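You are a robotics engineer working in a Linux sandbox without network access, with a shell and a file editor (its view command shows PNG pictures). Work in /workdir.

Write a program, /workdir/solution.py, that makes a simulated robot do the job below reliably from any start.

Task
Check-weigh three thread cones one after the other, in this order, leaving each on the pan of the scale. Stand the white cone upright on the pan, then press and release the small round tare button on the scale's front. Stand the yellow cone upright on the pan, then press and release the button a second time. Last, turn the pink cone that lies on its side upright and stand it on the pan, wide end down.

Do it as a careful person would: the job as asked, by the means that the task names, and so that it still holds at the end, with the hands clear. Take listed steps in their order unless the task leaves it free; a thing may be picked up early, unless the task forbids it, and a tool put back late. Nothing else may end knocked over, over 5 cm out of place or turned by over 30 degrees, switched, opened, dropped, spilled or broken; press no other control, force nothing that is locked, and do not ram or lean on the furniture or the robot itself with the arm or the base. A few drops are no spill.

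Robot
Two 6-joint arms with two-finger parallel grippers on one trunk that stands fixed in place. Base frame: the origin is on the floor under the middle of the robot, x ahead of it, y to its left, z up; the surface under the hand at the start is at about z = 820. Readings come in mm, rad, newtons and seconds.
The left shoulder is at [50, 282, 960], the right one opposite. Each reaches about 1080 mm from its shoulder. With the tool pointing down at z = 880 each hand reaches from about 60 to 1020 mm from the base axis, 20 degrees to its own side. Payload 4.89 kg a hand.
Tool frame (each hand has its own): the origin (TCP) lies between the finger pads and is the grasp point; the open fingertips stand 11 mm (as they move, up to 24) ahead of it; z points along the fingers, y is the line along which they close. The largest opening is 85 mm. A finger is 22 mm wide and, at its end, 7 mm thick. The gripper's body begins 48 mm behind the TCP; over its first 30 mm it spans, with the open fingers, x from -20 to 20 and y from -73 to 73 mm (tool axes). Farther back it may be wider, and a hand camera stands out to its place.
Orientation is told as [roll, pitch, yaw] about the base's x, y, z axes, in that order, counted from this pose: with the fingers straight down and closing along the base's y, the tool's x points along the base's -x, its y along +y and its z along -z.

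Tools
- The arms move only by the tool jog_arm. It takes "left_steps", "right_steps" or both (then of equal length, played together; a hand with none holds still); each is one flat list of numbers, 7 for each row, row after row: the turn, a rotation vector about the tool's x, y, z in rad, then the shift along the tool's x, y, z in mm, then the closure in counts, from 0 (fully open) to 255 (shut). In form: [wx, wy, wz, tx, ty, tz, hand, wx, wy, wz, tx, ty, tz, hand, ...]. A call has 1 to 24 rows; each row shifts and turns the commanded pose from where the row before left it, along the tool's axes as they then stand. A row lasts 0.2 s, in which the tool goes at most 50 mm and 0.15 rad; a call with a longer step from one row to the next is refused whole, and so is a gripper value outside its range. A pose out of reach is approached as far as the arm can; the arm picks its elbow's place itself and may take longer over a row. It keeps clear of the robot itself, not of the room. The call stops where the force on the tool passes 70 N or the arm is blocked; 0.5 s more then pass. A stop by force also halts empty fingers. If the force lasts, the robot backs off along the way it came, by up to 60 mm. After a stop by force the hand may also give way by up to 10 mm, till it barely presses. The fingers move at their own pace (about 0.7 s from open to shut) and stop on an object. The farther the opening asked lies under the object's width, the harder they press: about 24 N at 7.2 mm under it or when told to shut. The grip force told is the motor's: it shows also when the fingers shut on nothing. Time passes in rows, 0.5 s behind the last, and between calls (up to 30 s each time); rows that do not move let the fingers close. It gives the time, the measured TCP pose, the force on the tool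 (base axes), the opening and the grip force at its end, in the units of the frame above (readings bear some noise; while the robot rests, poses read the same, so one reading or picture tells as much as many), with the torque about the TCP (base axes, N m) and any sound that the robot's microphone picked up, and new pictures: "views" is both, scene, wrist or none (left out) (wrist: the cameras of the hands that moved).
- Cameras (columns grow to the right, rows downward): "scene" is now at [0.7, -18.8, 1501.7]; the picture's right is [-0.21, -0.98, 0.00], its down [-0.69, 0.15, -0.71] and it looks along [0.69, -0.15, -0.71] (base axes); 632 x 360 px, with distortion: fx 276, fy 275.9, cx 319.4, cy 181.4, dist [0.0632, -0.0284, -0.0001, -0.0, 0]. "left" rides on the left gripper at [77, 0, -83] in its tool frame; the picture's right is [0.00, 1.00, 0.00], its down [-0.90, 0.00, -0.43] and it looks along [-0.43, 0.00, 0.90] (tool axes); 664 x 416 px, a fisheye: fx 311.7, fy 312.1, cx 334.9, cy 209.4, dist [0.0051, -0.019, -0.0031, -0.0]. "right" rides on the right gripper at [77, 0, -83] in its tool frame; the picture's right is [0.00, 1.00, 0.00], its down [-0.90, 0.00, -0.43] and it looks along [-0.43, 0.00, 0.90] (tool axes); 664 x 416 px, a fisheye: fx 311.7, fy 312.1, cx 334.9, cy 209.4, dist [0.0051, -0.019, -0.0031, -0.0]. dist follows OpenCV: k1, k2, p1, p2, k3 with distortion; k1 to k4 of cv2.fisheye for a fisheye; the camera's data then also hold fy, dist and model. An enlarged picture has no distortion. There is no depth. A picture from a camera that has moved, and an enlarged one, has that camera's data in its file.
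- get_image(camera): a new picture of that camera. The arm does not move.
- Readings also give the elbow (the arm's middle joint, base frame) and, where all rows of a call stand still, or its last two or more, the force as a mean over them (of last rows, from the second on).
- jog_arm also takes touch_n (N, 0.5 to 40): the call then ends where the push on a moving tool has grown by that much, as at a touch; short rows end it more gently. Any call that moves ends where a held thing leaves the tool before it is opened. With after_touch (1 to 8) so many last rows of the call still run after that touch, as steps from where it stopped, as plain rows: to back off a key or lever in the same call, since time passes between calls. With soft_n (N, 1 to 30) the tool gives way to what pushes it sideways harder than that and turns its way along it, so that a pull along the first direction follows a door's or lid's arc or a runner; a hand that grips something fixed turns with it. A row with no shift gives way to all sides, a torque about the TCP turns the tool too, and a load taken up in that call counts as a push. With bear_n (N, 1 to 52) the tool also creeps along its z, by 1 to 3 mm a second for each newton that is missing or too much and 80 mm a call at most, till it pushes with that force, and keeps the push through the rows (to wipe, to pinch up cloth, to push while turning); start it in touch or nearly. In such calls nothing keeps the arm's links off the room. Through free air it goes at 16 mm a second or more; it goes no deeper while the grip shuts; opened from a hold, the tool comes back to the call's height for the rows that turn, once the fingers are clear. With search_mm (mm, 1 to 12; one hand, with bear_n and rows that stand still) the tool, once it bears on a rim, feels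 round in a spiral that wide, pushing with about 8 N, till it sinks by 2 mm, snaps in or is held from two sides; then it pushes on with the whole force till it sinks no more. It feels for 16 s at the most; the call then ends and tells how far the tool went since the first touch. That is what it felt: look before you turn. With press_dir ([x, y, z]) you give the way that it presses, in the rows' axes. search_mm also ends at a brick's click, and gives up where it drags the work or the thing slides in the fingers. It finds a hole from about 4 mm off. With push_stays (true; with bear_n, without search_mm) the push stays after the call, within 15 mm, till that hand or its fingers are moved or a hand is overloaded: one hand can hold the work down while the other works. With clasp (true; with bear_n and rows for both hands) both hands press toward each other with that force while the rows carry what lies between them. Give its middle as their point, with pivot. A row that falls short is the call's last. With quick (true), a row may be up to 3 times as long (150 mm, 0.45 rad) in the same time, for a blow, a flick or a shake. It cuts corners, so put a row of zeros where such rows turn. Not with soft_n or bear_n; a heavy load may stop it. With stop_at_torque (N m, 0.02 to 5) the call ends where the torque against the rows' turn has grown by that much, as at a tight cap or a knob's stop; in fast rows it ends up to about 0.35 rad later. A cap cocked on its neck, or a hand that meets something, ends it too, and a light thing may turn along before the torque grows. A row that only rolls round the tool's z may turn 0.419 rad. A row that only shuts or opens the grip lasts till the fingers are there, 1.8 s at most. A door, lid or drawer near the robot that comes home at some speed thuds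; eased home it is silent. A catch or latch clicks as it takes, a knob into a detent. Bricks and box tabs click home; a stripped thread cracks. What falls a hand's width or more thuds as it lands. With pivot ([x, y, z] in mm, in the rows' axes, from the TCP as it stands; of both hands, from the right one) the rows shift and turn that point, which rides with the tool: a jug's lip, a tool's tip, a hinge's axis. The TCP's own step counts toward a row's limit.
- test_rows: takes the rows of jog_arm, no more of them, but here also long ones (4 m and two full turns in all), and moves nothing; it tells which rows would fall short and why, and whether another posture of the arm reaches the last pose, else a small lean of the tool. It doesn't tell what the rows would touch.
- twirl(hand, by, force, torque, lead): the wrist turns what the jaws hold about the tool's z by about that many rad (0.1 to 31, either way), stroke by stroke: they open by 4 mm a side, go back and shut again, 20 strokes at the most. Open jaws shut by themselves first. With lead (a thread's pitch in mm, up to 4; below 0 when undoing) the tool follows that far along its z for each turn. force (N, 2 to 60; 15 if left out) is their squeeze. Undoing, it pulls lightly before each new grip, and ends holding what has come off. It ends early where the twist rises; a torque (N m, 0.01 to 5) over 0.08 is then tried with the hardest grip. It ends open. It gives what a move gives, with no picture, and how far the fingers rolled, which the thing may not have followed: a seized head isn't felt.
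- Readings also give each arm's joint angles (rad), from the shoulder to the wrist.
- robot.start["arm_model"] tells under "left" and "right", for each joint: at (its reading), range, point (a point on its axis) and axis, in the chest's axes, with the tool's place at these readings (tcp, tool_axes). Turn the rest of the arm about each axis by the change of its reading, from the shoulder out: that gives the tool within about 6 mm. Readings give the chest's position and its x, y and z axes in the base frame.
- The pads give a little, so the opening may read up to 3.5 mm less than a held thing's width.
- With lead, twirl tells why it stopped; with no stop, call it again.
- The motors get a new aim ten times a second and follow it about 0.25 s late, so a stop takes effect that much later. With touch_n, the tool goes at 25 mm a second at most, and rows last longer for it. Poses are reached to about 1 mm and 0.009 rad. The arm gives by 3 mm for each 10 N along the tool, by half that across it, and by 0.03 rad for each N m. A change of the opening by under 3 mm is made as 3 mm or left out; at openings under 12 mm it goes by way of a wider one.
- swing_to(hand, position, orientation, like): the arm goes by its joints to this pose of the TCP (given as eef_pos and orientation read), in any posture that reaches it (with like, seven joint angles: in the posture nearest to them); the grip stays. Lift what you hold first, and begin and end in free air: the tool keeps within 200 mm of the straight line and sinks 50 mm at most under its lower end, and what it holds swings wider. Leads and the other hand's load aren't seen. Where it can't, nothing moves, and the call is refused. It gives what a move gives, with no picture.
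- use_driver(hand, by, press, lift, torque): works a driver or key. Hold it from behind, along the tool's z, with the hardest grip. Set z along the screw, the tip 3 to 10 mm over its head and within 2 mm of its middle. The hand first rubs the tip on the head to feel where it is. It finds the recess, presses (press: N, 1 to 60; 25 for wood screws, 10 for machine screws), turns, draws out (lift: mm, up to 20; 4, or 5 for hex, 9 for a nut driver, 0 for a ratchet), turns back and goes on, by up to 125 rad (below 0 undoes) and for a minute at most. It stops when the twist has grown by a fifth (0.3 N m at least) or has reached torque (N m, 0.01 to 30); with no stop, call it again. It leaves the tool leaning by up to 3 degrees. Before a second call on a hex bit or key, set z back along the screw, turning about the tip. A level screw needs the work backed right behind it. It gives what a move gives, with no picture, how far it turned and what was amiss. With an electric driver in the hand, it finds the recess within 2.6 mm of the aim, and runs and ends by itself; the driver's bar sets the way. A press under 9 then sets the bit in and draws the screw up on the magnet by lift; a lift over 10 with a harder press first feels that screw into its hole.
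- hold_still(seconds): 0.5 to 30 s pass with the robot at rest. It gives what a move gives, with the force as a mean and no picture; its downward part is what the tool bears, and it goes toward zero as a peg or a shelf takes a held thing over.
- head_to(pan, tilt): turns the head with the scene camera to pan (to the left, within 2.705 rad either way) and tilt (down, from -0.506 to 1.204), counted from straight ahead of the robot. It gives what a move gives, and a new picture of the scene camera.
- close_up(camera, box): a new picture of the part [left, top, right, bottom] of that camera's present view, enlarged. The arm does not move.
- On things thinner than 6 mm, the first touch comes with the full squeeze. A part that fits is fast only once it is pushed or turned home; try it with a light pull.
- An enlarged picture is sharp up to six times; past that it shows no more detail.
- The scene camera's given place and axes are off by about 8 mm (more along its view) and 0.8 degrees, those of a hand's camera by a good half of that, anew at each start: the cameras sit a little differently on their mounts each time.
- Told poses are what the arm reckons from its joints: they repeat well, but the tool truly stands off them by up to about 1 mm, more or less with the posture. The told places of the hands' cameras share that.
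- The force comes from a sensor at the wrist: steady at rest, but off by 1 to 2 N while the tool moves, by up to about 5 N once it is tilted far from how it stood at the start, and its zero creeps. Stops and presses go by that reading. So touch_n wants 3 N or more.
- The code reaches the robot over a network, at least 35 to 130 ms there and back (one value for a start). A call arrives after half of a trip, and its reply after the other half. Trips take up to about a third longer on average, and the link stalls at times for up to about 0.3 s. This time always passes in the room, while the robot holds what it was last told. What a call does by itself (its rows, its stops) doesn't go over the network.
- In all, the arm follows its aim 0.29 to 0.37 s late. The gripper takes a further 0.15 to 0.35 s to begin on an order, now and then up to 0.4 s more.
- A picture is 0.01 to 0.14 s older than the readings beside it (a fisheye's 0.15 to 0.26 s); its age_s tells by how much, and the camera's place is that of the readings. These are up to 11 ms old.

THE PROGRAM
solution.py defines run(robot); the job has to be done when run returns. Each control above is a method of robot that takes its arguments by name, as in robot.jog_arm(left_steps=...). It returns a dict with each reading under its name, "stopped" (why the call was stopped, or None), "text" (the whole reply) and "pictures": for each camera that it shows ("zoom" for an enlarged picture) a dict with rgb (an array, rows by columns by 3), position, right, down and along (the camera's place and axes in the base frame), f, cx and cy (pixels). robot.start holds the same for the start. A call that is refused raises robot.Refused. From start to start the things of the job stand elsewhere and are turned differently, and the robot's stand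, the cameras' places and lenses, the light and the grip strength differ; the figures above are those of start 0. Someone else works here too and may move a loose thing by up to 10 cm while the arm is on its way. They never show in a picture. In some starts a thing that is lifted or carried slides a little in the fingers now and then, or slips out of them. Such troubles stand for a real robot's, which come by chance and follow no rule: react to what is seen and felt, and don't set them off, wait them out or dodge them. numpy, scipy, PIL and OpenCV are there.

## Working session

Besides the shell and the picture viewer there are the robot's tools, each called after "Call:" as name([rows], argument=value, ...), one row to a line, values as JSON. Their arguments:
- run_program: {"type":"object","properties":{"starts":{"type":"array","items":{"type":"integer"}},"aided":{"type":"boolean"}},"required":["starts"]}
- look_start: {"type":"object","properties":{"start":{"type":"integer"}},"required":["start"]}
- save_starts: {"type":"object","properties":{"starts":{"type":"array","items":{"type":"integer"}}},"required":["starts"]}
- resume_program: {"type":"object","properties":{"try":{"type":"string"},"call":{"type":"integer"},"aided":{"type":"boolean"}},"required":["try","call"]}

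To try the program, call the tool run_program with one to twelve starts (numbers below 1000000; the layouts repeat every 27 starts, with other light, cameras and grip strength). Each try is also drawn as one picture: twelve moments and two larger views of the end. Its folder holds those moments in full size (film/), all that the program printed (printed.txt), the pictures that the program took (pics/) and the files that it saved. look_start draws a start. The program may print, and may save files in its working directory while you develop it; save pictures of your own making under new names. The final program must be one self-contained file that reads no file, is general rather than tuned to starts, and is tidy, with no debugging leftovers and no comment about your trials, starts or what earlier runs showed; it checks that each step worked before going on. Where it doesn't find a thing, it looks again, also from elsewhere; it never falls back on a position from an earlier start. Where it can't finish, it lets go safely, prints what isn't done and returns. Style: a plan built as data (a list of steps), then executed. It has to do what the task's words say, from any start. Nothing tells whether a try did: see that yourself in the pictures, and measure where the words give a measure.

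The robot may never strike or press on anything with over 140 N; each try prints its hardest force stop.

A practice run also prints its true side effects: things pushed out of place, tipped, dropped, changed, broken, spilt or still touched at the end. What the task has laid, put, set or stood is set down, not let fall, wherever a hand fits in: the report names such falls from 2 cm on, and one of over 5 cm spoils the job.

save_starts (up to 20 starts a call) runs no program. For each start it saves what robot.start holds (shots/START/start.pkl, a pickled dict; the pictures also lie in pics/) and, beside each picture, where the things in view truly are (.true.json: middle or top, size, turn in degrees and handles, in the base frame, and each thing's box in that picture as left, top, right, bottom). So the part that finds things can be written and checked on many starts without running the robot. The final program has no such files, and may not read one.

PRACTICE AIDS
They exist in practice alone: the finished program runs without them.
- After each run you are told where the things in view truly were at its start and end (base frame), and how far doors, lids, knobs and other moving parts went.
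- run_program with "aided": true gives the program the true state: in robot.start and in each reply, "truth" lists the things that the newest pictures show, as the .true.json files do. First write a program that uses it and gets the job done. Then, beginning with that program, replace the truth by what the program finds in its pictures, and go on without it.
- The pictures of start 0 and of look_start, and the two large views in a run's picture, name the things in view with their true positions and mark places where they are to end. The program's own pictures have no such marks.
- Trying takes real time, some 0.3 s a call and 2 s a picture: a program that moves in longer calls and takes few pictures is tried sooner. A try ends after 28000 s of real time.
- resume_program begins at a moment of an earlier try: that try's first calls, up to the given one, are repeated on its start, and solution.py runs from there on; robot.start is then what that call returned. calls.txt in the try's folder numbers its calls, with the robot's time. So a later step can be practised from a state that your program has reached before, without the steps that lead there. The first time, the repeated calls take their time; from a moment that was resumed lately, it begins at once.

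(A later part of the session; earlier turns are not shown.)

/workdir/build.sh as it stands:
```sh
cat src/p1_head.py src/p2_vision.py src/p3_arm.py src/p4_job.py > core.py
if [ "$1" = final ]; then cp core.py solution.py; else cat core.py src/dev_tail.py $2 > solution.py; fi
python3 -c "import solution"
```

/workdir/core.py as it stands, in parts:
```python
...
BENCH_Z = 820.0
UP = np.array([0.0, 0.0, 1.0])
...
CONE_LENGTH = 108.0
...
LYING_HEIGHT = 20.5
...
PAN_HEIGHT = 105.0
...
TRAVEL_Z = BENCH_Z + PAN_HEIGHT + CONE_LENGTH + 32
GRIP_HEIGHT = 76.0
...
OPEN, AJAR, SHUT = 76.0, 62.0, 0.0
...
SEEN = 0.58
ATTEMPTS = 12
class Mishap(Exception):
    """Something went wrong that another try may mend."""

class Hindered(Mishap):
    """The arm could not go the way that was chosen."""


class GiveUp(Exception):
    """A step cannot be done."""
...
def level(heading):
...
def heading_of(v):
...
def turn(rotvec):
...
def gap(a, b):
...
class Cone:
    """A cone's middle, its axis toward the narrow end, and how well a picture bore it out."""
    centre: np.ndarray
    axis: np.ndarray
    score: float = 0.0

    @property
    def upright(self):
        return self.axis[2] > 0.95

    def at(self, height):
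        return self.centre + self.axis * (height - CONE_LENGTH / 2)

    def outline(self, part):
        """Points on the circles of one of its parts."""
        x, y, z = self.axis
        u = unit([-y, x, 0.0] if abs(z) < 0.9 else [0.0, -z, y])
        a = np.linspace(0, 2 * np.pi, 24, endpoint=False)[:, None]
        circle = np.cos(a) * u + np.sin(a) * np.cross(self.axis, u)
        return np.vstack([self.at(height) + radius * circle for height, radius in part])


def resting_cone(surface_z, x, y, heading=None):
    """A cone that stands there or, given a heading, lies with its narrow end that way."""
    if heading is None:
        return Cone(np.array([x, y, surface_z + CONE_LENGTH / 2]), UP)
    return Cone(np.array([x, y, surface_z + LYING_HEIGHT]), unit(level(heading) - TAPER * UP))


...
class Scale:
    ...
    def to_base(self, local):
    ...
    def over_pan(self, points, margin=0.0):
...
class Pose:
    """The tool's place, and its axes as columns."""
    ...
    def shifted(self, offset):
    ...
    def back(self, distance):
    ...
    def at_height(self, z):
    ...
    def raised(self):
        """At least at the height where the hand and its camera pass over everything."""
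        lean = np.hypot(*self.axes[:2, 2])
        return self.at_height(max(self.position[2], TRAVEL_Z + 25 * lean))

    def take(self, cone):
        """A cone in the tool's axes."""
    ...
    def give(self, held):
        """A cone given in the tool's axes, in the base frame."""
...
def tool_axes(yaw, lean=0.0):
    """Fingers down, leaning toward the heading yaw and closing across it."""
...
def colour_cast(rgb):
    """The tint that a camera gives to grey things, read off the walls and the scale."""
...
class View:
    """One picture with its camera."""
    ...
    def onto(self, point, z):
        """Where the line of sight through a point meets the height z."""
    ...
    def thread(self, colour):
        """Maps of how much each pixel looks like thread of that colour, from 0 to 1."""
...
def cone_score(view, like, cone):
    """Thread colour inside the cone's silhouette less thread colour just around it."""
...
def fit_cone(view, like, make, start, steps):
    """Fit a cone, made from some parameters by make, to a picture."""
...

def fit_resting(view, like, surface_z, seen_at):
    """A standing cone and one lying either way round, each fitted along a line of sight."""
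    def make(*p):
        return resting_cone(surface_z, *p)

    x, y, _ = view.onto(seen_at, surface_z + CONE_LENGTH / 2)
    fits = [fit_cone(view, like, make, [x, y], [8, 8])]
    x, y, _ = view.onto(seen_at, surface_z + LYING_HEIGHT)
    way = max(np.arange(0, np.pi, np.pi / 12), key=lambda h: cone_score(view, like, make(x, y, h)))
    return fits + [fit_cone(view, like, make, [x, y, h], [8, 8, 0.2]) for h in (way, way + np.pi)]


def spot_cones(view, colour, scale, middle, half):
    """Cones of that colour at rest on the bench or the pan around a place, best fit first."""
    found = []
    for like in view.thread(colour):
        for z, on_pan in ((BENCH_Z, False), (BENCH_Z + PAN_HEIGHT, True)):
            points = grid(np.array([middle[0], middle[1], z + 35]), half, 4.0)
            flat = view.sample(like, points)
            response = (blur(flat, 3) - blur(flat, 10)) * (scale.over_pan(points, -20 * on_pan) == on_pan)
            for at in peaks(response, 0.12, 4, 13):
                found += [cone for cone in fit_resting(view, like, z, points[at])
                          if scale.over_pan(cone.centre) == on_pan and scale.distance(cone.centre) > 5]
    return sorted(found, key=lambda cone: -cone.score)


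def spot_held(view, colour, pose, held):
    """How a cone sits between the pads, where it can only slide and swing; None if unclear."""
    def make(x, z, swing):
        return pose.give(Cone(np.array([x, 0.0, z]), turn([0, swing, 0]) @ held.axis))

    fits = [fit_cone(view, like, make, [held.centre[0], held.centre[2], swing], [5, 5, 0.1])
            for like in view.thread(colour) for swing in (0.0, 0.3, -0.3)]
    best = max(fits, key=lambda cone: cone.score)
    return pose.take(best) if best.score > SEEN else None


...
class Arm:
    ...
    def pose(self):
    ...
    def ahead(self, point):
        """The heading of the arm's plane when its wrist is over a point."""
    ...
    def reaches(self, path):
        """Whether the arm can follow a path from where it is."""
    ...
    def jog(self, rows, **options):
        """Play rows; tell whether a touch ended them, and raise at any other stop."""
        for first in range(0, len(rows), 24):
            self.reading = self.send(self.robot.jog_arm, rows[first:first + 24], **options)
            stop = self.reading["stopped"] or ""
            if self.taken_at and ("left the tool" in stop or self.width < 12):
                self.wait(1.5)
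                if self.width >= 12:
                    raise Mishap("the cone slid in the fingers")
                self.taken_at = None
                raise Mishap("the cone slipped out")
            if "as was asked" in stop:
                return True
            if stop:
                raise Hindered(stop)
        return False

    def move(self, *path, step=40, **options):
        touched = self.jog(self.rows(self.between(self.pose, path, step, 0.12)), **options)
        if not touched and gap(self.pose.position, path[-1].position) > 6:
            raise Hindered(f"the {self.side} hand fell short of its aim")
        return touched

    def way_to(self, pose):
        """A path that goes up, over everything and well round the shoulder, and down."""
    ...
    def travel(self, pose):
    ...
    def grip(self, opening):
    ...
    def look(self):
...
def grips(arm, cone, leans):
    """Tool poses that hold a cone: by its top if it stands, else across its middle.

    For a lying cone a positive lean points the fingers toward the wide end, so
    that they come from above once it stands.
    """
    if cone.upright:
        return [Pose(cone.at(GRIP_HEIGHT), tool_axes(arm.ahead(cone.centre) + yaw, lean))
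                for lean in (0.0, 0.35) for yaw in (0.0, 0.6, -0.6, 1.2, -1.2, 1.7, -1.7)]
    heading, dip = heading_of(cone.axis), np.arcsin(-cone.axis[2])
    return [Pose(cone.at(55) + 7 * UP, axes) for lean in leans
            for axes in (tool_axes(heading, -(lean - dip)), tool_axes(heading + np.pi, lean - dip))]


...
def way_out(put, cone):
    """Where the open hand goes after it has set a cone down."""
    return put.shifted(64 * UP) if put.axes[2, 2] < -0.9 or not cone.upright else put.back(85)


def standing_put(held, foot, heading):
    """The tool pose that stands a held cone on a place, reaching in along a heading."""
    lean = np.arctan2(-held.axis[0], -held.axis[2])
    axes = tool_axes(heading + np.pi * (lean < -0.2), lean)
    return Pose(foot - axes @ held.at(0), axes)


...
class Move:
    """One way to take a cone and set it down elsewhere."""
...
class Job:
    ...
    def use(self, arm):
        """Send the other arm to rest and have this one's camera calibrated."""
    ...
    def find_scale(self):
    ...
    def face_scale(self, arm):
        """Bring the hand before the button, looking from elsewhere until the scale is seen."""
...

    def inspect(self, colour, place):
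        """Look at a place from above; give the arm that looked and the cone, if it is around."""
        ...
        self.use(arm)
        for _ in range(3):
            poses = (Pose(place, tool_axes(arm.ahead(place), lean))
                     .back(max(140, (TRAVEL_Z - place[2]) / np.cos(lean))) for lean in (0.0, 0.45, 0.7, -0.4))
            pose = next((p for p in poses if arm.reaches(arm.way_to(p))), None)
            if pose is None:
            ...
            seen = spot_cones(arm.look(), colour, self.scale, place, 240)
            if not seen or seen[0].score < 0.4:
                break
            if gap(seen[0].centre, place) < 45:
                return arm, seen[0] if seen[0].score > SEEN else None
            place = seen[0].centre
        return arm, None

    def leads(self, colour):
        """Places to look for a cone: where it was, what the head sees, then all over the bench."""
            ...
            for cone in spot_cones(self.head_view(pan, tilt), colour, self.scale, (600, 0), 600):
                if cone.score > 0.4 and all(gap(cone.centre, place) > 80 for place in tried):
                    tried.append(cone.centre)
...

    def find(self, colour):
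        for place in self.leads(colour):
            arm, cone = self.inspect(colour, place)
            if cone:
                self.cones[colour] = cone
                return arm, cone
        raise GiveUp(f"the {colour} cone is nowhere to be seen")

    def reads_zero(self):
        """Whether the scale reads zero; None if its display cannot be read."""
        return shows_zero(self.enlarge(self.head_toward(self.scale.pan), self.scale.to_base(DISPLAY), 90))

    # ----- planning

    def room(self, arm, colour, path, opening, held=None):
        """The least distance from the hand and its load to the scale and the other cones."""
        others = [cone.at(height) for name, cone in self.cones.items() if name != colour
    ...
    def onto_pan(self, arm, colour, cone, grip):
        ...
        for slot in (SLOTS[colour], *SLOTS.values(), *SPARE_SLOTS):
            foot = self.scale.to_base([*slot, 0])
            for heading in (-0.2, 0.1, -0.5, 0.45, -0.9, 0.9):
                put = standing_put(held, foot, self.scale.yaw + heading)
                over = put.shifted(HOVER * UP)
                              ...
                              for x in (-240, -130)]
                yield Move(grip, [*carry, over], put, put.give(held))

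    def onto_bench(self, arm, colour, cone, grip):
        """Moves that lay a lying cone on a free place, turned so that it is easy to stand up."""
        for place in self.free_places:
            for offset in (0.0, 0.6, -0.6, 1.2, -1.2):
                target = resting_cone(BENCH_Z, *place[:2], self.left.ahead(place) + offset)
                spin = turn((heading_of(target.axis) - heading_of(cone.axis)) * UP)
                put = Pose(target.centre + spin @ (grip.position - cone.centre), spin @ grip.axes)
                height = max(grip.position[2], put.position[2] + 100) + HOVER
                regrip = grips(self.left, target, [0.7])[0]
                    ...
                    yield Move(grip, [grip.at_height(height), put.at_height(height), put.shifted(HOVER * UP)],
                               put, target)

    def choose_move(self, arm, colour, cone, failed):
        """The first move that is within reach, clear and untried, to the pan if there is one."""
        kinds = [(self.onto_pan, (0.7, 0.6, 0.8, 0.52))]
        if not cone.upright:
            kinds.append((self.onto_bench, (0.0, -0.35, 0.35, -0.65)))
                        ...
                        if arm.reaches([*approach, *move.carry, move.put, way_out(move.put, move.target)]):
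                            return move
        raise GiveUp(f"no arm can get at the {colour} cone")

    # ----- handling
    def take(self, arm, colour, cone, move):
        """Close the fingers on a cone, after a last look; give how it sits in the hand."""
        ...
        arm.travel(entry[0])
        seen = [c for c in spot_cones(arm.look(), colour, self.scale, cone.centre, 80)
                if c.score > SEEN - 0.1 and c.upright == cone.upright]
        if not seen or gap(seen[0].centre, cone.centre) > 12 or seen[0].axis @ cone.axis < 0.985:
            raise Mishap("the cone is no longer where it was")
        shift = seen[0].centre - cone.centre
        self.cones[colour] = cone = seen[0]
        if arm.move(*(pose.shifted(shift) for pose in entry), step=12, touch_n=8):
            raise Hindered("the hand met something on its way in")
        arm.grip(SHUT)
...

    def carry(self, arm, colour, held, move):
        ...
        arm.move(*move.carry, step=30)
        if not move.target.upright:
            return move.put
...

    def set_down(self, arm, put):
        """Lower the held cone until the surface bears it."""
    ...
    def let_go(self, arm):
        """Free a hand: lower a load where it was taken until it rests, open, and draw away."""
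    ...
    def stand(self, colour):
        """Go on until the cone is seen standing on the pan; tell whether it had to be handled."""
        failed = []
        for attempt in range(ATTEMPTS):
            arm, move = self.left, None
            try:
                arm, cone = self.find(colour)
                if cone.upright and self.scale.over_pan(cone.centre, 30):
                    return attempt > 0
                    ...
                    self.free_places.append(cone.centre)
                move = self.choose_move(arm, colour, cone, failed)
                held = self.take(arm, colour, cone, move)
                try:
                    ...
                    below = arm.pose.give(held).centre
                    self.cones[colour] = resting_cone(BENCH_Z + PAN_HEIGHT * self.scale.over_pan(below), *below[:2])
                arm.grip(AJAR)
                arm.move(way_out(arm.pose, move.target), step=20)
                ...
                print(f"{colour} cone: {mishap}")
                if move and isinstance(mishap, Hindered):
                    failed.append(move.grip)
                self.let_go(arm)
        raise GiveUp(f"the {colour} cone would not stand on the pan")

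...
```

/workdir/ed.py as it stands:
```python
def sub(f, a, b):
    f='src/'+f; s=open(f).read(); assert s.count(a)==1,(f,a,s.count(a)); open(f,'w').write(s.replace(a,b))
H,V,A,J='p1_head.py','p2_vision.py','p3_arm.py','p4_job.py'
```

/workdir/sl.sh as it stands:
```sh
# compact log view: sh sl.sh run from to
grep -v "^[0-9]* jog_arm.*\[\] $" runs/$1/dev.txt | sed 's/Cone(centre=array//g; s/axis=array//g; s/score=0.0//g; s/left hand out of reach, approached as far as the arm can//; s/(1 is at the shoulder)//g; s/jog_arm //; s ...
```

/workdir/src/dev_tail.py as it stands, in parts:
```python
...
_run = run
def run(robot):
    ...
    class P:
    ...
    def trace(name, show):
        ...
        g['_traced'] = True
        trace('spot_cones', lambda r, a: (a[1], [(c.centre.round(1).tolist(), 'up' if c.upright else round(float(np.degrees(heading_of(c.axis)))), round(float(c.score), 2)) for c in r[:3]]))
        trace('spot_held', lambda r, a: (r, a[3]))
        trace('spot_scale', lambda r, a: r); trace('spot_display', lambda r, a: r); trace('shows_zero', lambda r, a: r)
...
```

View /workdir/v1.png

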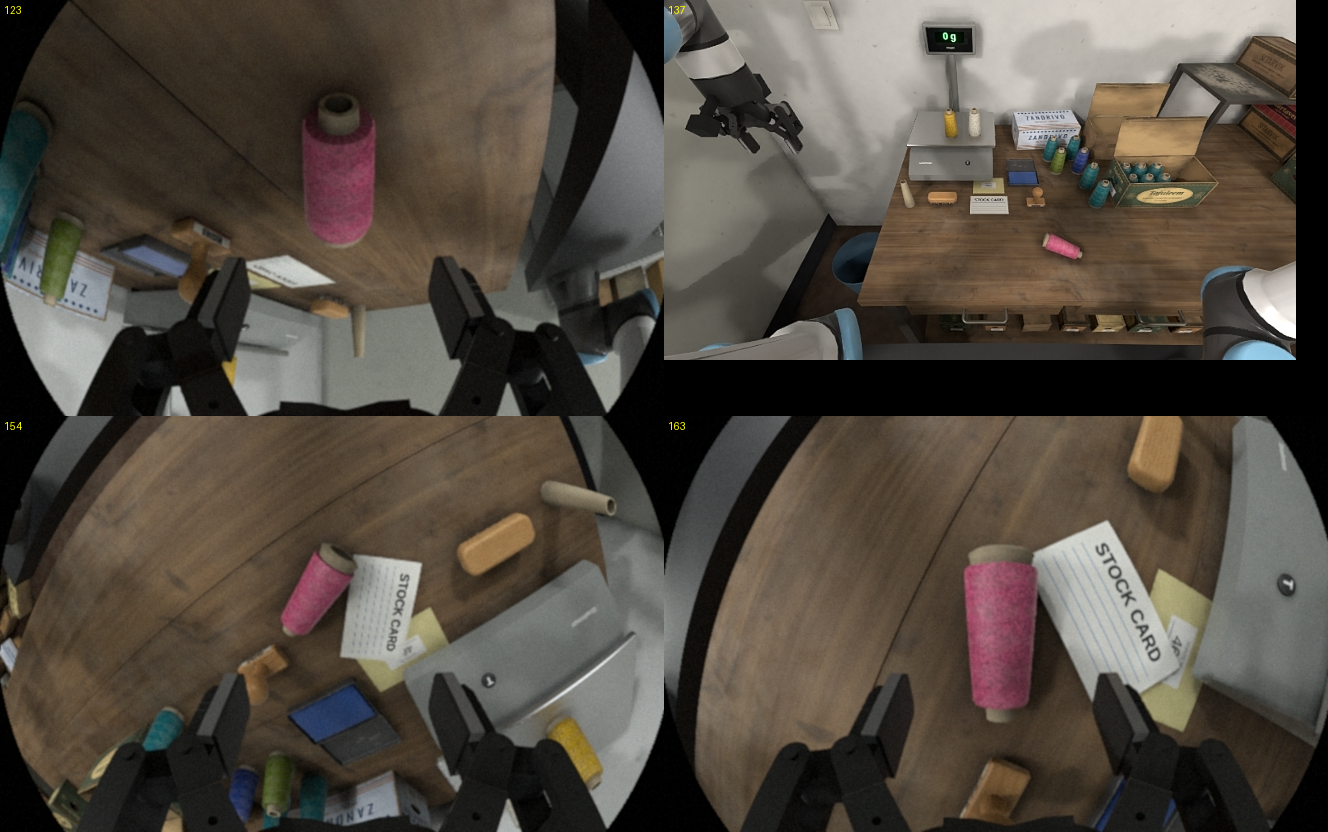

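View /workdir/v.png

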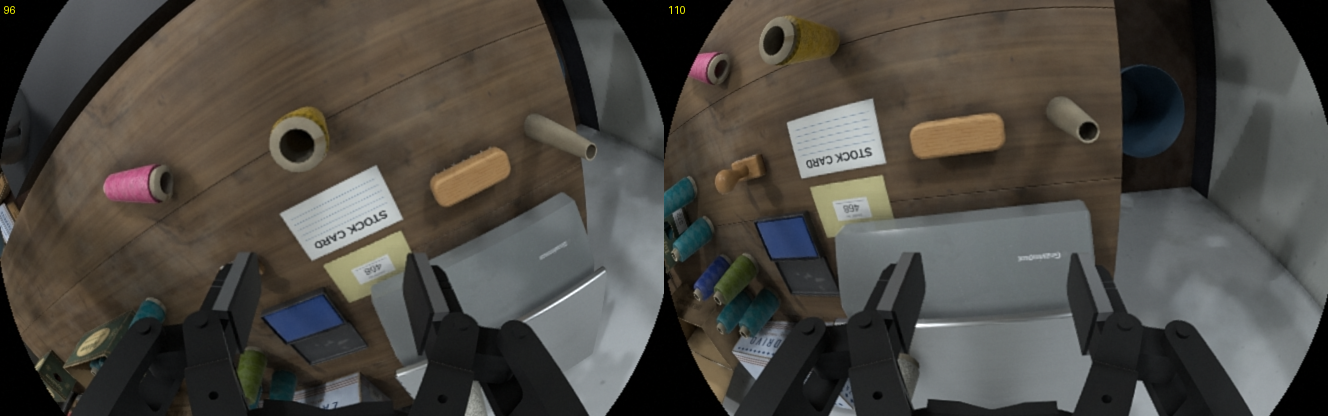

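```bash
cd /workdir && python3 - <<'EOF'
from ed import *
# --- head
sub(H,'''class Hindered(Mishap):
    """The arm could not go the way that was chosen."""
''','''class Slip(Mishap):
    """The cone did not stay in the fingers."""
''')
sub(H,'''    @property
    def upright(self):
        return self.axis[2] > 0.95
''','''    @property
    def upright(self):
        return self.axis[2] > 0.95

    @property
    def lying(self):
        return abs(self.axis[2]) < 0.5
''')
sub(H,'''def resting_cone(surface_z, x, y, heading=None):
    """A cone that stands there or, given a heading, lies with its narrow end that way."""
    if heading is None:
        return Cone(np.array([x, y, surface_z + CONE_LENGTH / 2]), UP)
    return''','''def lying_cone(surface_z, x, y, heading):
    """A cone on its side, with its narrow end toward a heading."""
    return''')
sub(H,'''        return self.at_height(max(self.position[2], TRAVEL_Z + 25 * lean))''','''        if self.position[2] > TRAVEL_Z + 25 * lean - 3:
            return self
        yaw = heading_of(self.axes[:, 1]) - np.pi / 2
        return Pose(self.position, tool_axes(yaw)).at_height(max(self.position[2], TRAVEL_Z))''')
sub(H,'''"""At least at the height where the hand and its camera pass over everything."""''','''"""A pose above this one at which the hand and its camera pass over everything."""''')
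# --- vision
sub(V,'''def fit_resting(view, like, surface_z, seen_at):
    """A standing cone and one lying either way round, each fitted along a line of sight."""
    def make(*p):
        return resting_cone(surface_z, *p)

    x, y, _ = view.onto(seen_at, surface_z + CONE_LENGTH / 2)
    fits = [fit_cone(view, like, make, [x, y], [8, 8])]
    x, y, _ = view.onto(seen_at, surface_z + LYING_HEIGHT)
    way = max(np.arange(0, np.pi, np.pi / 12), key=lambda h: cone_score(view, like, make(x, y, h)))
    return fits + [fit_cone(view, like, make, [x, y, h], [8, 8, 0.2]) for h in (way, way + np.pi)]
''','''def fit_resting(view, like, guess):
    """Fit a cone that may only slide and turn on its surface."""
    def make(dx, dy, spin=0.0):
        return Cone(guess.centre + [dx, dy, 0], turn(spin * UP) @ guess.axis)

    steps = [8, 8, 0.2] if guess.lying else [8, 8]
    return fit_cone(view, like, make, np.zeros(len(steps)), steps)


def guesses(view, like, surface_z, seen_at):
    """Cones along a line of sight: standing on either end, and lying either way round."""
    standing = view.onto(seen_at, surface_z + CONE_LENGTH / 2)
    x, y, _ = view.onto(seen_at, surface_z + LYING_HEIGHT)
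    way = max(np.arange(0, np.pi, np.pi / 12),
              key=lambda heading: cone_score(view, like, lying_cone(surface_z, x, y, heading)))
    return [Cone(standing, UP), Cone(standing, -UP),
            lying_cone(surface_z, x, y, way), lying_cone(surface_z, x, y, way + np.pi)]
''')
sub(V,'''                found += [cone for cone in fit_resting(view, like, z, points[at])
                          if''','''                fits = [fit_resting(view, like, guess) for guess in guesses(view, like, z, points[at])]
                found += [cone for cone in fits
                          if''')
sub(V,'''def spot_held(''','''def spot_again(view, colour, cone):
    """A cone that was seen before, fitted anew."""
    return max((fit_resting(view, like, cone) for like in view.thread(colour)), key=lambda fit: fit.score)


def spot_held(''')
# --- arm
sub(A,'raise Hindered(f"the {self.side}','raise Mishap(f"the {self.side}')
sub(A,'raise Hindered(stop)','raise Mishap(stop)')
sub(A,'raise Mishap("the cone slid in the fingers")','raise Slip("the cone slid in the fingers")')
sub(A,'raise Mishap("the cone slipped out")','raise Slip("the cone slipped out")')
# --- job
sub(J,'''    """Tool poses that hold a cone: by its top if it stands, else across its middle.

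    For a lying cone a positive lean points the fingers toward the wide end, so
    that they come from above once it stands.
    """
    if cone.upright:
        return [Pose(cone.at(GRIP_HEIGHT), tool_axes(arm.ahead(cone.centre) + yaw, lean))
                for lean in (0.0, 0.35) for yaw in (0.0, 0.6, -0.6, 1.2, -1.2, 1.7, -1.7)]
''','''    """Tool poses that hold a cone: by its top if it stands, else across its middle.

    A cone on its narrow end is taken aslant, so that it can be laid down.  For a
    lying cone a positive lean points the fingers toward the wide end, so that
    they come from above once it stands.
    """
    yaws = arm.ahead(cone.centre) + np.array([0.0, 0.6, -0.6, 1.2, -1.2, 1.7, -1.7])
    if cone.upright:
        return [Pose(cone.at(GRIP_HEIGHT), tool_axes(yaw, lean)) for lean in (0.0, 0.35) for yaw in yaws]
    if not cone.lying:
        return [Pose(cone.at(42) - 7 * level(yaw), tool_axes(yaw, 0.8)) for yaw in yaws]
''')
sub(J,'''    if cone.upright:
        return [grip.shifted(64 * UP), grip]''','''    if not cone.lying:
        return [grip.shifted(68 * UP), grip]''')
sub(J,'''< -0.9 or not cone.upright else''','''< -0.9 or cone.lying else''')
sub(J,'''def standing_put(held, foot, heading):
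    """The tool pose that stands a held cone on a place, reaching in along a heading."""
    lean = np.arctan2(-held.axis[0], -held.axis[2])
    axes = tool_axes(heading + np.pi * (lean < -0.2), lean)
    return Pose(foot - axes @ held.at(0), axes)
''','''def putting(held, target, heading):
    """The tool pose that brings a held cone to a target, leaning along a heading or against it."""
    poses = []
    for yaw in (heading, heading + np.pi):
        lean = np.arctan2(-held.axis[0], -held.axis[2]) - np.arctan2(target.axis @ level(yaw), target.axis[2])
        axes = tool_axes(yaw, lean)
        poses.append(Pose(target.centre - axes @ held.centre, axes))
    if target.lying:
        return min(poses, key=lambda pose: pose.axes[2, 2])
    return poses[int(poses[0].axes[:, 2] @ level(heading) < -0.2)]
''')
sub(J,'''            foot = self.scale.to_base([*slot, 0])
            for heading in (-0.2, 0.1, -0.5, 0.45, -0.9, 0.9):
                put = standing_put(held, foot, self.scale.yaw + heading)''','''            target = Cone(self.scale.to_base([*slot, CONE_LENGTH / 2]), UP)
            for heading in (-0.2, 0.1, -0.5, 0.45, -0.9, 0.9):
                put = putting(held, target, self.scale.yaw + heading)''')
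sub(J,'put, put.give(held))','put, target)')
sub(J,'''        """Moves that lay a lying cone on a free place, turned so that it is easy to stand up."""
        for place in self.free_places:
            for offset in (0.0, 0.6, -0.6, 1.2, -1.2):
                target = resting_cone(BENCH_Z, *place[:2], self.left.ahead(place) + offset)
                spin = turn((heading_of(target.axis) - heading_of(cone.axis)) * UP)
                put = Pose(target.centre + spin @ (grip.position - cone.centre), spin @ grip.axes)
''','''        """Moves that lay a cone on a free place, turned so that it is easy to stand up."""
        for offset in (0.0, 0.6, -0.6, 1.2, -1.2, np.pi, 2.5, -2.5):
            for place in self.free_places:
                target = lying_cone(BENCH_Z, *place[:2], self.left.ahead(place) + offset)
                put = putting(grip.take(cone), target, heading_of(target.axis))
''')
sub(J,'''        kinds = [(self.onto_pan, (0.7, 0.6, 0.8, 0.52))]
        if not cone.upright:''','''        kinds = [(self.onto_pan, (0.7, 0.6, 0.8, 0.52))] if cone.upright or cone.lying else []
        if not cone.upright:''')
sub(J,'''        seen = [c for c in spot_cones(arm.look(), colour, self.scale, cone.centre, 80)
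                if c.score > SEEN - 0.1 and c.upright == cone.upright]
        if not seen or gap(seen[0].centre, cone.centre) > 12 or seen[0].axis @ cone.axis < 0.985:
            raise Mishap("the cone is no longer where it was")
        shift = seen[0].centre - cone.centre
        self.cones[colour] = cone = seen[0]
''','''        seen = spot_again(arm.look(), colour, cone)
        shift = seen.centre - cone.centre
        if seen.score < SEEN or np.linalg.norm(shift) > 12 or seen.axis @ cone.axis < 0.985:
            raise Mishap("the cone is not seen where it was")
        self.cones[colour] = cone = seen
''')
sub(J,'raise Hindered("the hand met','raise Mishap("the hand met')
sub(J,'if not move.target.upright:','if move.target.lying:')
sub(J,'''                    self.cones[colour] = resting_cone(BENCH_Z + PAN_HEIGHT * self.scale.over_pan(below), *below[:2])
''','''                    below[2] = BENCH_Z + PAN_HEIGHT * self.scale.over_pan(below) + CONE_LENGTH / 2
                    self.cones[colour] = Cone(below, UP)
''')
sub(J,'''                if move and isinstance(mishap, Hindered):
                    failed.append(move.grip)
''','''                doubt = move is not None and not isinstance(mishap, Slip)
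                if doubt:
                    failed.append(move.grip)
''')
sub(J,'''        failed = []
        for attempt in range(ATTEMPTS):
            arm, move = self.left, None
            try:
''','''        failed, doubt = [], False
        for attempt in range(ATTEMPTS):
            arm, move = self.left, None
            try:
                if doubt:
                    self.use(arm)
                    self.face_scale(arm)
''')
sub(J,'''        for _ in range(3):
            poses = (Pose(place, tool_axes(arm.ahead(place), lean))
                     .back(max(140, (TRAVEL_Z - place[2]) / np.cos(lean))) for lean in (0.0, 0.45, 0.7, -0.4))
''','''        leans = [0.0, 0.45, 0.7, -0.4]
        for _ in range(4):
            poses = (Pose(place, tool_axes(arm.ahead(place), lean))
                     .back(max(140, (TRAVEL_Z + 25 * abs(lean) - place[2]) / np.cos(lean))) for lean in leans)
''')
sub(J,'''            if not seen or seen[0].score < 0.4:
                break
            if gap(seen[0].centre, place) < 45:
                return arm, seen[0] if seen[0].score > SEEN else None
            place = seen[0].centre
''','''            if not seen or seen[0].score < 0.25:
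                break
            if gap(seen[0].centre, place) < 45:
                if seen[0].clear:
                    return arm, seen[0]
                leans.pop(0)
            place = seen[0].centre
''')
sub(H,'''    def at(self, height):''','''    @property
    def clear(self):
        """Whether the fit leaves no doubt; flat pale things can pass for a lying cone."""
        return self.score > SEEN + 0.12 * self.lying

    def at(self, height):''')
s=open('src/dev_tail.py').read()
s=s.replace("'up' if c.upright else round","'up' if c.upright else 'inv' if not c.lying else round").replace("        trace('spot_held'","        trace('spot_again', lambda r, a: (r.centre - a[2].centre, round(float(r.score), 2)))\n        trace('spot_held'")
open('src/dev_tail.py','w').write(s)
EOF
sh build.sh dev; grep -n "resting_cone\|Hindered\|standing_put" src/*.py
cat > t5.py <<'EOF'
# replay spot_cones on logged hand pictures with the present code
import sys, re, pickle, numpy as np, time
from core import *
from multiprocessing import Pool
def do(run):
    st, log = pickle.load(open(f'runs/{run}/log.pkl','rb'))
    cast = colour_cast(st['pictures']['left']['rgb']); mount=np.zeros(6); out=[]
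    call=None
    for l in open(f'runs/{run}/dev.txt'):
        if l[0].isdigit(): call=int(l.split()[0])
        if 'fit_mount' in l:
            a=[np.array(eval(x)) for x in re.findall(r'array\((\[.*?\])\)', l)]
            mount=np.r_[a[0], np.radians(a[1])]; 
        m=re.search(r'spot_scale Scale\(pan=array\((\[.*?\])\)', l)
        if m: scale=Scale(np.array(eval(m[1])),0.0)
        m=re.search(r"spot_cones (.*)", l)
        if m and 'left' in log[call-1][2]['pictures']:
            col, old = eval(m[1]); p=log[call-1][2]['pictures']['left']; v=View(p,cast,mount)
            tcp=np.array(log[call-1][2]['left_eef_pos'])
            if tcp[2]<1040: continue
            r=spot_cones(v,col,scale,tcp,240)
            if not r: continue
            b=r[0]; kind=lambda c:'up' if c.upright else 'inv' if not c.lying else 'lie'
            same={}
            for c in r:
                if gap(c.centre[:2],b.centre[:2])<50: same.setdefault(kind(c) if not (c.lying and b.lying and c.axis@b.axis<0) else 'rev',round(float(c.score),2))
            far=[c for c in r if gap(c.centre[:2],b.centre[:2])>=50][:1]
            out.append(f"{run} {call} {col[0]} {b.centre.round().astype(int).tolist()} {same} far {[(kind(c),round(float(c.score),2)) for c in far]}")
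    return out
if __name__=='__main__':
    with Pool(4) as P:
        for o in P.map(do, sys.argv[1:]): print('\n'.join(o))
EOF
time python3 t5.py 011_start14 011_start9 011_start7 011_start11 | sed "s/'//g; s/011_start//" | cut -c1-130 | awk 'NR<=200' | grep -v " p \[" 
```

```text
14 26 w [353, 160, 874] {up: 0.81, lie: 0.54, inv: 0.24} far [(lie, 0.59)]
14 40 w [354, 154, 874] {up: 0.8, lie: 0.51, inv: 0.19} far [(lie, 0.59)]
14 54 w [759, 86, 979] {up: 0.77, lie: 0.57, inv: 0.32} far [(up, 0.45)]
14 66 y [365, 19, 874] {up: 0.84, lie: 0.45, inv: 0.28} far []
14 80 y [411, 63, 840] {lie: 0.91, rev: 0.7, up: 0.43, inv: 0.25} far []
14 83 y [412, 63, 840] {lie: 0.92, rev: 0.72, up: 0.43, inv: 0.15} far []
14 96 y [387, 67, 874] {up: 0.2, lie: 0.12, inv: -0.0} far []
14 101 y [390, 58, 874] {inv: 0.33, up: 0.23, lie: 0.15} far []
14 110 y [392, 61, 874] {inv: 0.76, lie: 0.53, up: 0.53} far []
14 113 y [390, 57, 874] {inv: 0.41, up: 0.27, lie: 0.18} far []
14 119 y [388, 59, 874] {inv: 0.86, lie: 0.61, up: 0.57} far []
14 122 y [390, 57, 874] {inv: 0.36, up: 0.26, lie: 0.17} far []
14 125 y [389, 56, 874] {inv: 0.69, up: 0.41, lie: 0.38} far []
14 128 y [390, 57, 874] {inv: 0.43, up: 0.29, lie: 0.21} far []
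9 26 w [401, 108, 874] {up: 0.81, lie: 0.57, inv: 0.26} far [(lie, 0.6)]
9 40 w [435, 120, 840] {lie: 0.88, rev: 0.69, up: 0.49, inv: 0.44} far [(lie, 0.6)]
9 43 w [435, 119, 840] {lie: 0.9, rev: 0.68, up: 0.44, inv: 0.36} far [(lie, 0.6)]
9 60 w [805, 35, 979] {up: 0.75, lie: 0.63, inv: 0.58} far [(lie, 0.48)]
9 72 y [399, -21, 874] {up: 0.84, lie: 0.44, inv: 0.28} far []
9 86 y [435, 41, 840] {lie: 0.91, rev: 0.76, up: 0.45, inv: 0.26} far []
9 89 y [436, 42, 840] {lie: 0.89, rev: 0.74, up: 0.41, inv: 0.27} far []
9 105 y [800, 120, 979] {up: 0.7, lie: 0.46, inv: 0.37} far []
9 179 w [808, 34, 979] {up: 0.79, lie: 0.58, inv: 0.57} far [(lie, 0.44)]
9 182 y [800, 121, 979] {up: 0.69, lie: 0.45, inv: 0.35} far []
7 26 w [420, 120, 874] {up: 0.84, lie: 0.55, inv: 0.25} far [(lie, 0.6)]
7 40 w [444, 145, 840] {lie: 0.91, rev: 0.69, up: 0.47, inv: 0.44} far [(lie, 0.59)]
7 43 w [444, 144, 840] {lie: 0.91, rev: 0.71, up: 0.42, inv: 0.36} far [(lie, 0.6)]
7 59 w [813, 37, 979] {up: 0.8, inv: 0.56, lie: 0.55} far [(lie, 0.48)]
7 71 y [390, -29, 874] {up: 0.89, lie: 0.44, inv: 0.24} far []
7 85 y [421, -26, 840] {lie: 0.91, rev: 0.74, up: 0.35, inv: 0.21} far []
7 88 y [421, -26, 840] {lie: 0.92, rev: 0.71, up: 0.48, inv: 0.36} far []
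7 105 y [805, 123, 979] {up: 0.77, lie: 0.5, inv: 0.37} far []
7 151 w [813, 38, 979] {up: 0.8, inv: 0.56, lie: 0.52} far [(inv, 0.47)]
7 154 y [805, 123, 979] {up: 0.77, lie: 0.5, inv: 0.37} far []
11 26 w [372, 129, 874] {up: 0.79, lie: 0.55, inv: 0.25} far [(lie, 0.59)]
11 40 w [368, 121, 840] {lie: 0.9, rev: 0.69, up: 0.5, inv: 0.43} far [(lie, 0.59)]
11 43 w [369, 121, 840] {lie: 0.91, rev: 0.69, up: 0.45, inv: 0.35} far [(lie, 0.6)]
11 59 w [751, 38, 979] {up: 0.73, lie: 0.58, inv: 0.3} far [(lie, 0.49)]
11 71 y [350, -20, 874] {up: 0.85, lie: 0.46, inv: 0.28} far []
11 85 y [396, 14, 840] {lie: 0.89, rev: 0.76, up: 0.41, inv: 0.22} far []
11 88 y [395, 15, 840] {lie: 0.89, rev: 0.76, up: 0.42, inv: 0.29} far []
11 104 y [747, 122, 979] {up: 0.68, lie: 0.46, inv: 0.36} far []
11 149 w [751, 37, 979] {up: 0.75, lie: 0.57, inv: 0.29} far [(lie, 0.53)]
11 152 y [748, 122, 979] {up: 0.69, lie: 0.46, inv: 0.36} far []
real	0m12.881s
user	0m24.637s
sys	0m0.568s
```

```bash
cd /workdir && python3 - <<'EOF'
from ed import *
sub(H,'''    @property
    def clear(self):
        """Whether the fit leaves no doubt; flat pale things can pass for a lying cone."""
        return self.score > SEEN + 0.12 * self.lying

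''','')
sub(V,'''    return fit_cone(view, like, make, np.zeros(len(steps)), steps)
''','''    cone = fit_cone(view, like, make, np.zeros(len(steps)), steps)
    # Flat things such as cards pass more easily for a lying cone than for a standing one.
    cone.score -= 0.12 * cone.lying
    return cone
''')
s=open('src/'+J).read()
a=s.index('    def inspect('); b=s.index('    def leads(')
s=s[:a]+'''    def look_at(self, arm, colour, place, leans):
        """Look at a place with the first lean that is within reach; give the cone if it is around."""
        for lean in leans:
            distance = max(140, (TRAVEL_Z + 25 * abs(lean) - place[2]) / np.cos(lean))
            pose = Pose(place, tool_axes(arm.ahead(place), lean)).back(distance)
            if arm.reaches(arm.way_to(pose)):
                arm.travel(pose)
                seen = spot_cones(arm.look(), colour, self.scale, place, 240)
                return seen[0] if seen and seen[0].score > SEEN else None
        return None

'''+s[b:]
a=s.index('    def find(self'); b=s.index('    def reads_zero(')
s=s[:a]+'''    def find(self, colour):
        """The cone as a hand camera sees it from close by, from straight above or else aslant."""
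        for place in self.leads(colour):
            arm = self.left if gap(place[:2], self.left.base[:2]) < 880 or place[1] > -100 else self.right
            self.use(arm)
            for leans in ((0.0, 0.45, 0.7), (0.45, 0.7, -0.4)):
                cone = self.look_at(arm, colour, place, leans)
                if cone and gap(cone.centre, place) > 45:
                    place = cone.centre
                    cone = self.look_at(arm, colour, place, leans)
                if cone:
                    self.cones[colour] = cone
                    return cone
        raise GiveUp(f"the {colour} cone is nowhere to be seen")

'''+s[b:]
open('src/'+J,'w').write(s)
sub(J,'''        """The first move that is within reach, clear and untried, to the pan if there is one."""''','''        """The first move that is within reach, clear and untried, to the pan if there is one; or None."""''')
sub(J,'''                            return move
        raise GiveUp(f"no arm can get at the {colour} cone")
''','''                            return move
        return None
''')
sub(J,'''                arm, cone = self.find(colour)
''','''                cone = self.find(colour)
''')
sub(J,'''                move = self.choose_move(arm, colour, cone, failed)
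''','''                for arm in (self.left, self.right):
                    self.use(arm)
                    move = self.choose_move(arm, colour, cone, failed)
                    if move:
                        break
                else:
                    raise GiveUp(f"no arm can get at the {colour} cone")
''')
sub(J,"if cone.score > 0.4 and all(","if cone.score > SEEN - 0.15 and all(")
EOF
cat > e_drop.py <<'EOF'

# test: the first carry of each cone is cut short: white and yellow are turned over or laid down, pink is dropped
def dev_run(robot):
    seed = int(robot.start['left_eef_pos'][0] * 10) % 1000
    rng = np.random.default_rng(seed)
    orig = Job.carry; done = set()
    def carry(self, arm, colour, held, move):
        if colour in done or move.target.lying: return orig(self, arm, colour, held, move)
        if colour == 'pink':
            done.add(colour)
            place = self.free_places[-1] + [rng.uniform(-20, 30), rng.uniform(-60, 0), 0]
            # stand it on its narrow end: needs a grip that leans the other way, so roll a level tool
            return orig(self, arm, colour, held, move)
        return orig(self, arm, colour, held, move)
    job = Job(robot); job.find_scale(); arm = job.left
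    colour = ['white', 'yellow'][seed % 2]
    def put(cone, grip, target, heading):
        move = Move(grip, [], None, target)
        held = job.take(arm, colour, cone, move)
        p = putting(held, target, heading)
        z = max(grip.position[2], p.position[2]) + 70
        arm.move(arm.pose.at_height(z), p.at_height(z), p.shifted(30 * UP), step=25)
        job.set_down(arm, p); arm.grip(OPEN); arm.move(arm.pose.shifted(70 * UP))
    for _ in range(5):
        try:
            c = job.find(colour)
            if c.upright:
                yaw = arm.ahead(c.centre)
                t = lying_cone(BENCH_Z, *c.centre[:2], yaw + np.pi)
                t = lying_cone(BENCH_Z, *c.centre[:2], yaw)
                put(c, Pose(c.at(68) - 7 * level(yaw), tool_axes(yaw, 0.75)), t, yaw)
            elif c.lying:
                yaw = heading_of(c.axis)
                g = [g for g in grips(arm, c, [-0.75]) if g.axes[:, 1] @ level(arm.ahead(c.centre) + np.pi / 2) > 0][0]
                held = g.take(c); t = Cone(np.r_[c.centre[:2], BENCH_Z + 54], -UP)
                put(c, g, t, heading_of(g.axes[:, 1]) - np.pi / 2 + (np.pi if g.axes[:, 2] @ level(arm.ahead(c.centre)) > 0 else 0))
            else:
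                print('inverted', colour, c); break
        except Mishap as m:
            print('setup', m); job.let_go(arm)
    _run(robot)
EOF
sh build.sh dev e_drop.py; sed -n '/def stand/,/def press/p' core.py | head -60
```

```text
    def stand(self, colour):
        """Go on until the cone is seen standing on the pan; tell whether it had to be handled."""
        failed, doubt = [], False
        for attempt in range(ATTEMPTS):
            arm, move = self.left, None
            try:
                if doubt:
                    self.use(arm)
                    self.face_scale(arm)
                cone = self.find(colour)
                if cone.upright and self.scale.over_pan(cone.centre, 30):
                    return attempt > 0
                if attempt == 0 and cone.upright and not self.scale.over_pan(cone.centre):
                    self.free_places.append(cone.centre)
                for arm in (self.left, self.right):
                    self.use(arm)
                    move = self.choose_move(arm, colour, cone, failed)
                    if move:
                        break
                else:
                    raise GiveUp(f"no arm can get at the {colour} cone")
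                held = self.take(arm, colour, cone, move)
                try:
                    self.set_down(arm, self.carry(arm, colour, held, move))
                finally:
                    below = arm.pose.give(held).centre
                    below[2] = BENCH_Z + PAN_HEIGHT * self.scale.over_pan(below) + CONE_LENGTH / 2
                    self.cones[colour] = Cone(below, UP)
                arm.grip(AJAR)
                arm.move(way_out(arm.pose, move.target), step=20)
            except Mishap as mishap:
                print(f"{colour} cone: {mishap}")
                doubt = move is not None and not isinstance(mishap, Slip)
                if doubt:
                    failed.append(move.grip)
                self.let_go(arm)
        raise GiveUp(f"the {colour} cone would not stand on the pan")

    def press(self, arm, force):
```

Call:
run_program(starts=[13,15])

```text
start 13: the program ran to its end; ended at 123 s after 68 calls; force stops 0; side effects: cone white tipped; picture: runs/012_start13/film.png
truly, at the start (base frame, mm): thread cone middle [382.0, 103.0, 874.0], turned -166.0 degrees; shop scale pan top [810.0, 120.0, 925.0], turned -90.0 degrees; shop scale tare button middle [646.0, 60.0, 884.0], slid to -0.0 (shut 0.0, open 2.0); thread cone middle [350.0, -20.0, 874.0], turned 180.0 degrees; thread cone middle [337.0, -219.0, 840.0], turned 180.0 degrees; rubber stamp middle [510.0, -170.0, 859.0], turned -90.0 degrees; thread cone middle [670.0, -270.0, 874.0], turned 70.0 degrees; thread cone middle [510.0, -370.0, 874.0], turned 180.0 degrees; thread cone middle [590.0, -360.0, 874.0], turned -130.0 degrees; spent cardboard core middle [510.0, 250.0, 874.0], turned 180.0 degrees; thread cone middle [670.0,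 -350.0, 874.0], turned -80.0 degrees; ink pad middle [660.0, -140.0, 828.0], turned -90.0 degrees; thread cone middle [740.0, -255.0, 874.0], turned 170.0 degrees; thread cone middle [534.0, -460.0, 877.0], turned -142.0 degrees; index card middle [505.0, -15.0, 821.0], turned -90.0 degrees; thread cone middle [585.0, -459.0, 877.0], turned -179.0 degrees
truly, at the end (base frame, mm): thread cone middle [381.0, 99.0, 841.0], turned -114.0 degrees; shop scale pan top [810.0, 120.0, 925.0], turned -90.0 degrees; shop scale tare button middle [646.0, 60.0, 884.0], slid to -0.0 (shut 0.0, open 2.0); thread cone middle [350.0, -20.0, 874.0], turned 180.0 degrees; thread cone middle [337.0, -219.0, 840.0], turned 180.0 degrees; nail brush middle [520.0, 140.0, 837.0], turned -90.0 degrees; spent cardboard core middle [510.0, 250.0, 874.0], turned 180.0 degrees; index card middle [505.0, -15.0, 821.0], turned -90.0 degrees; fresh shade label middle [595.0, -15.0, 822.0], turned -90.0 degrees; label backing card middle [595.0, -15.0, 821.0], turned 180.0 degrees; rubber stamp middle [510.0, -170.0, 859.0], turned -90.0 degrees; ink pad middle [660.0, -140.0, 828.0], turned -90.0 degrees
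truly, parts that move: shop scale tare button slides from 0 (shut) to 2 (open) mm: -0 at the start, -0 to -0 on the way, -0 at the end
setup the cone is not seen where it was
drawing away: the left hand fell short of its aim
setup the cone is not seen where it was
drawing away: the left hand fell short of its aim
setup the cone is not seen where it was
drawing away: the left hand fell short of its aim
setup the cone is not seen where it was
drawing away: the left hand fell short of its aim
drawing away: the left hand fell short of its aim
Stopped: the right hand fell short of its aim. Not done: find the scale; stand the white cone on the pan; press and release the tare button; stand the yellow cone on the pan; press and release the tare button a second time; stand the pink cone on the pan, wide end down; leave all three cones standing on the pan, hands clear.

start 15: the program ran to its end; ended at 120 s after 68 calls; force stops 0; side effects: cone white tipped; picture: runs/012_start15/film.png
truly, at the start (base frame, mm): thread cone middle [409.0, 131.0, 874.0], turned 4.0 degrees; shop scale pan top [860.0, 120.0, 925.0], turned -90.0 degrees; shop scale tare button middle [696.0, 60.0, 884.0], slid to -0.0 (shut 0.0, open 2.0); thread cone middle [400.0, -20.0, 874.0], turned 180.0 degrees; thread cone middle [387.0, -219.0, 840.0], turned 180.0 degrees; spent cardboard core middle [560.0, 250.0, 874.0], turned 180.0 degrees; nail brush middle [570.0, 140.0, 837.0], turned -90.0 degrees; rubber stamp middle [560.0, -170.0, 859.0], turned -90.0 degrees; index card middle [555.0, -15.0, 821.0], turned -90.0 degrees; thread cone middle [560.0, -370.0, 874.0], turned -180.0 degrees
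truly, at the end (base frame, mm): thread cone middle [410.0, 132.0, 841.0], turned 76.0 degrees; shop scale pan top [860.0, 120.0, 925.0], turned -90.0 degrees; shop scale tare button middle [696.0, 60.0, 884.0], slid to -0.0 (shut 0.0, open 2.0); thread cone middle [400.0, -20.0, 874.0], turned 180.0 degrees; thread cone middle [387.0, -219.0, 840.0], turned 180.0 degrees; nail brush middle [570.0, 140.0, 837.0], turned -90.0 degrees; spent cardboard core middle [560.0, 250.0, 874.0], turned 180.0 degrees; index card middle [555.0, -15.0, 821.0], turned -90.0 degrees; supplies drawer middle [446.0, 0.0, 702.0], slid to 0.0 (shut 0.0, open 320.0); fresh shade label middle [645.0, -15.0, 822.0], turned -90.0 degrees; label backing card middle [645.0, -15.0, 821.0], turned -180.0 degrees; rubber stamp middle [560.0, -170.0, 859.0], turned -90.0 degrees; ink pad middle [710.0, -140.0, 828.0], turned -90.0 degrees
truly, parts that move: shop scale tare button slides from 0 (shut) to 2 (open) mm: -0 at the start, -0 to -0 on the way, -0 at the end; supplies drawer slides from 0 (shut) to 320 (open) mm: 0 at the start, 0 to 0 on the way, 0 at the end
setup the cone is not seen where it was
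drawing away: the left hand fell short of its aim
setup the cone is not seen where it was
drawing away: the left hand fell short of its aim
setup the cone is not seen where it was
drawing away: the left hand fell short of its aim
setup the cone is not seen where it was
drawing away: the left hand fell short of its aim
drawing away: the left hand fell short of its aim
drawing away: the right hand fell short of its aim
Stopped: the right hand fell short of its aim. Not done: find the scale; stand the white cone on the pan; press and release the tare button; stand the yellow cone on the pan; press and release the tare button a second time; stand the pink cone on the pan, wide end down; leave all three cones standing on the pan, hands clear.
```

```bash
cd /workdir && sh sl.sh 012_start13 "fit_mount" "Stopped" 210 | tail -42 | (head -14; echo ...; tail -12); grep -n "spot_again" -B1 runs/012_start13/dev.txt | head -6 | cut -c1-150
```

```text
   > fit_mount (array([-1.38, -0.21, -0.86]), array([-0.95, -0.36, -0.16]), array([647.16,  59.15, 884.59]), [array([648.05,  55.19, 886.  ]), array([648.94,  59.88, 886.  ]), array([648.2,  63. , 886. ]), arra
26 45.7 l [383.3, 105.3, 1065.4] [-0.002, 0.007, -0.48] w 76.3 F [-0.3, 0.0, 0.4] ['left'] 
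   > spot_cones ('white', [([382.6, 102.1, 874.0], 'up', 0.83), ([382.6, 102.1, 874.0], 'up', 0.83), ([489.2, 33.5, 840.5], 2, 0.47)])
28 50.4 l [376.7, 105.2, 956.7] [-0.002, -0.752, -0.482] w 76.3 F [-1.1, -0.3, 2.3] ['left'] 
   > spot_again (array([ 2.81, -1.64,  0.  ]), 0.89)
32 65.2 l [396.0, 95.0, 842.3] [0.0, 0.897, -0.483] w 41.5 F [-0.4, -0.3, -0.2] [] ["stopped in row 17 (left hand): the force on the tool changed by as much as was asked; the commanded pose now lies on the row'
37 71.9 l [385.6, 101.0, 1064.4] [-0.003, -0.002, -0.476] w 76.3 F [-0.5, -0.2, 0.7] ['left'] 
   > spot_cones ('white', [([381.8, 98.4, 840.5], -27, 0.8), ([382.0, 98.3, 840.5], -27, 0.78), ([380.7, 98.7, 840.5], 162, 0.6)])
39 77.2 l [343.5, 118.2, 913.9] [0.0, -0.82, -0.468] w 62.3 F [-1.2, -0.6, 2.1] ['left'] 
   > spot_again (array([ 4.47, -2.3 ,  0.  ]), 0.33)
PRINT setup the cone is not seen where it was
41 79.3 l [337.1, 121.8, 920.1] [0.0, -0.82, -0.469] w 62.3 F [-1.1, -0.3, 2.0] [] [": row 1 (row 1: the arm would meet the robot's body; short by 6.0 mm and 0.0 rad)"]
PRINT drawing away: the left hand fell short of its aim
44 83.3 l [381.4, 98.0, 1064.8] [0.002, 0.0, -0.489] w 62.3 F [-0.3, -0.2, -0.1] ['left'] 
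...
; stand the white cone on the pan; press and release the tare button; stand the yellow cone on the pan; press and release the tare bu
29-28 jog_arm 50.4 l [376.7, 105.2, 956.7] [-0.002, -0.752, -0.482] w 76.3 F [-1.1, -0.3, 2.3] ['left'] 
30:   > spot_again (array([ 2.81, -1.64,  0.  ]), 0.89)
--
41-39 jog_arm 77.2 l [343.5, 118.2, 913.9] [0.0, -0.82, -0.468] w 62.3 F [-1.2, -0.6, 2.1] ['left'] 
42:   > spot_again (array([ 4.47, -2.3 ,  0.  ]), 0.33)
--
```

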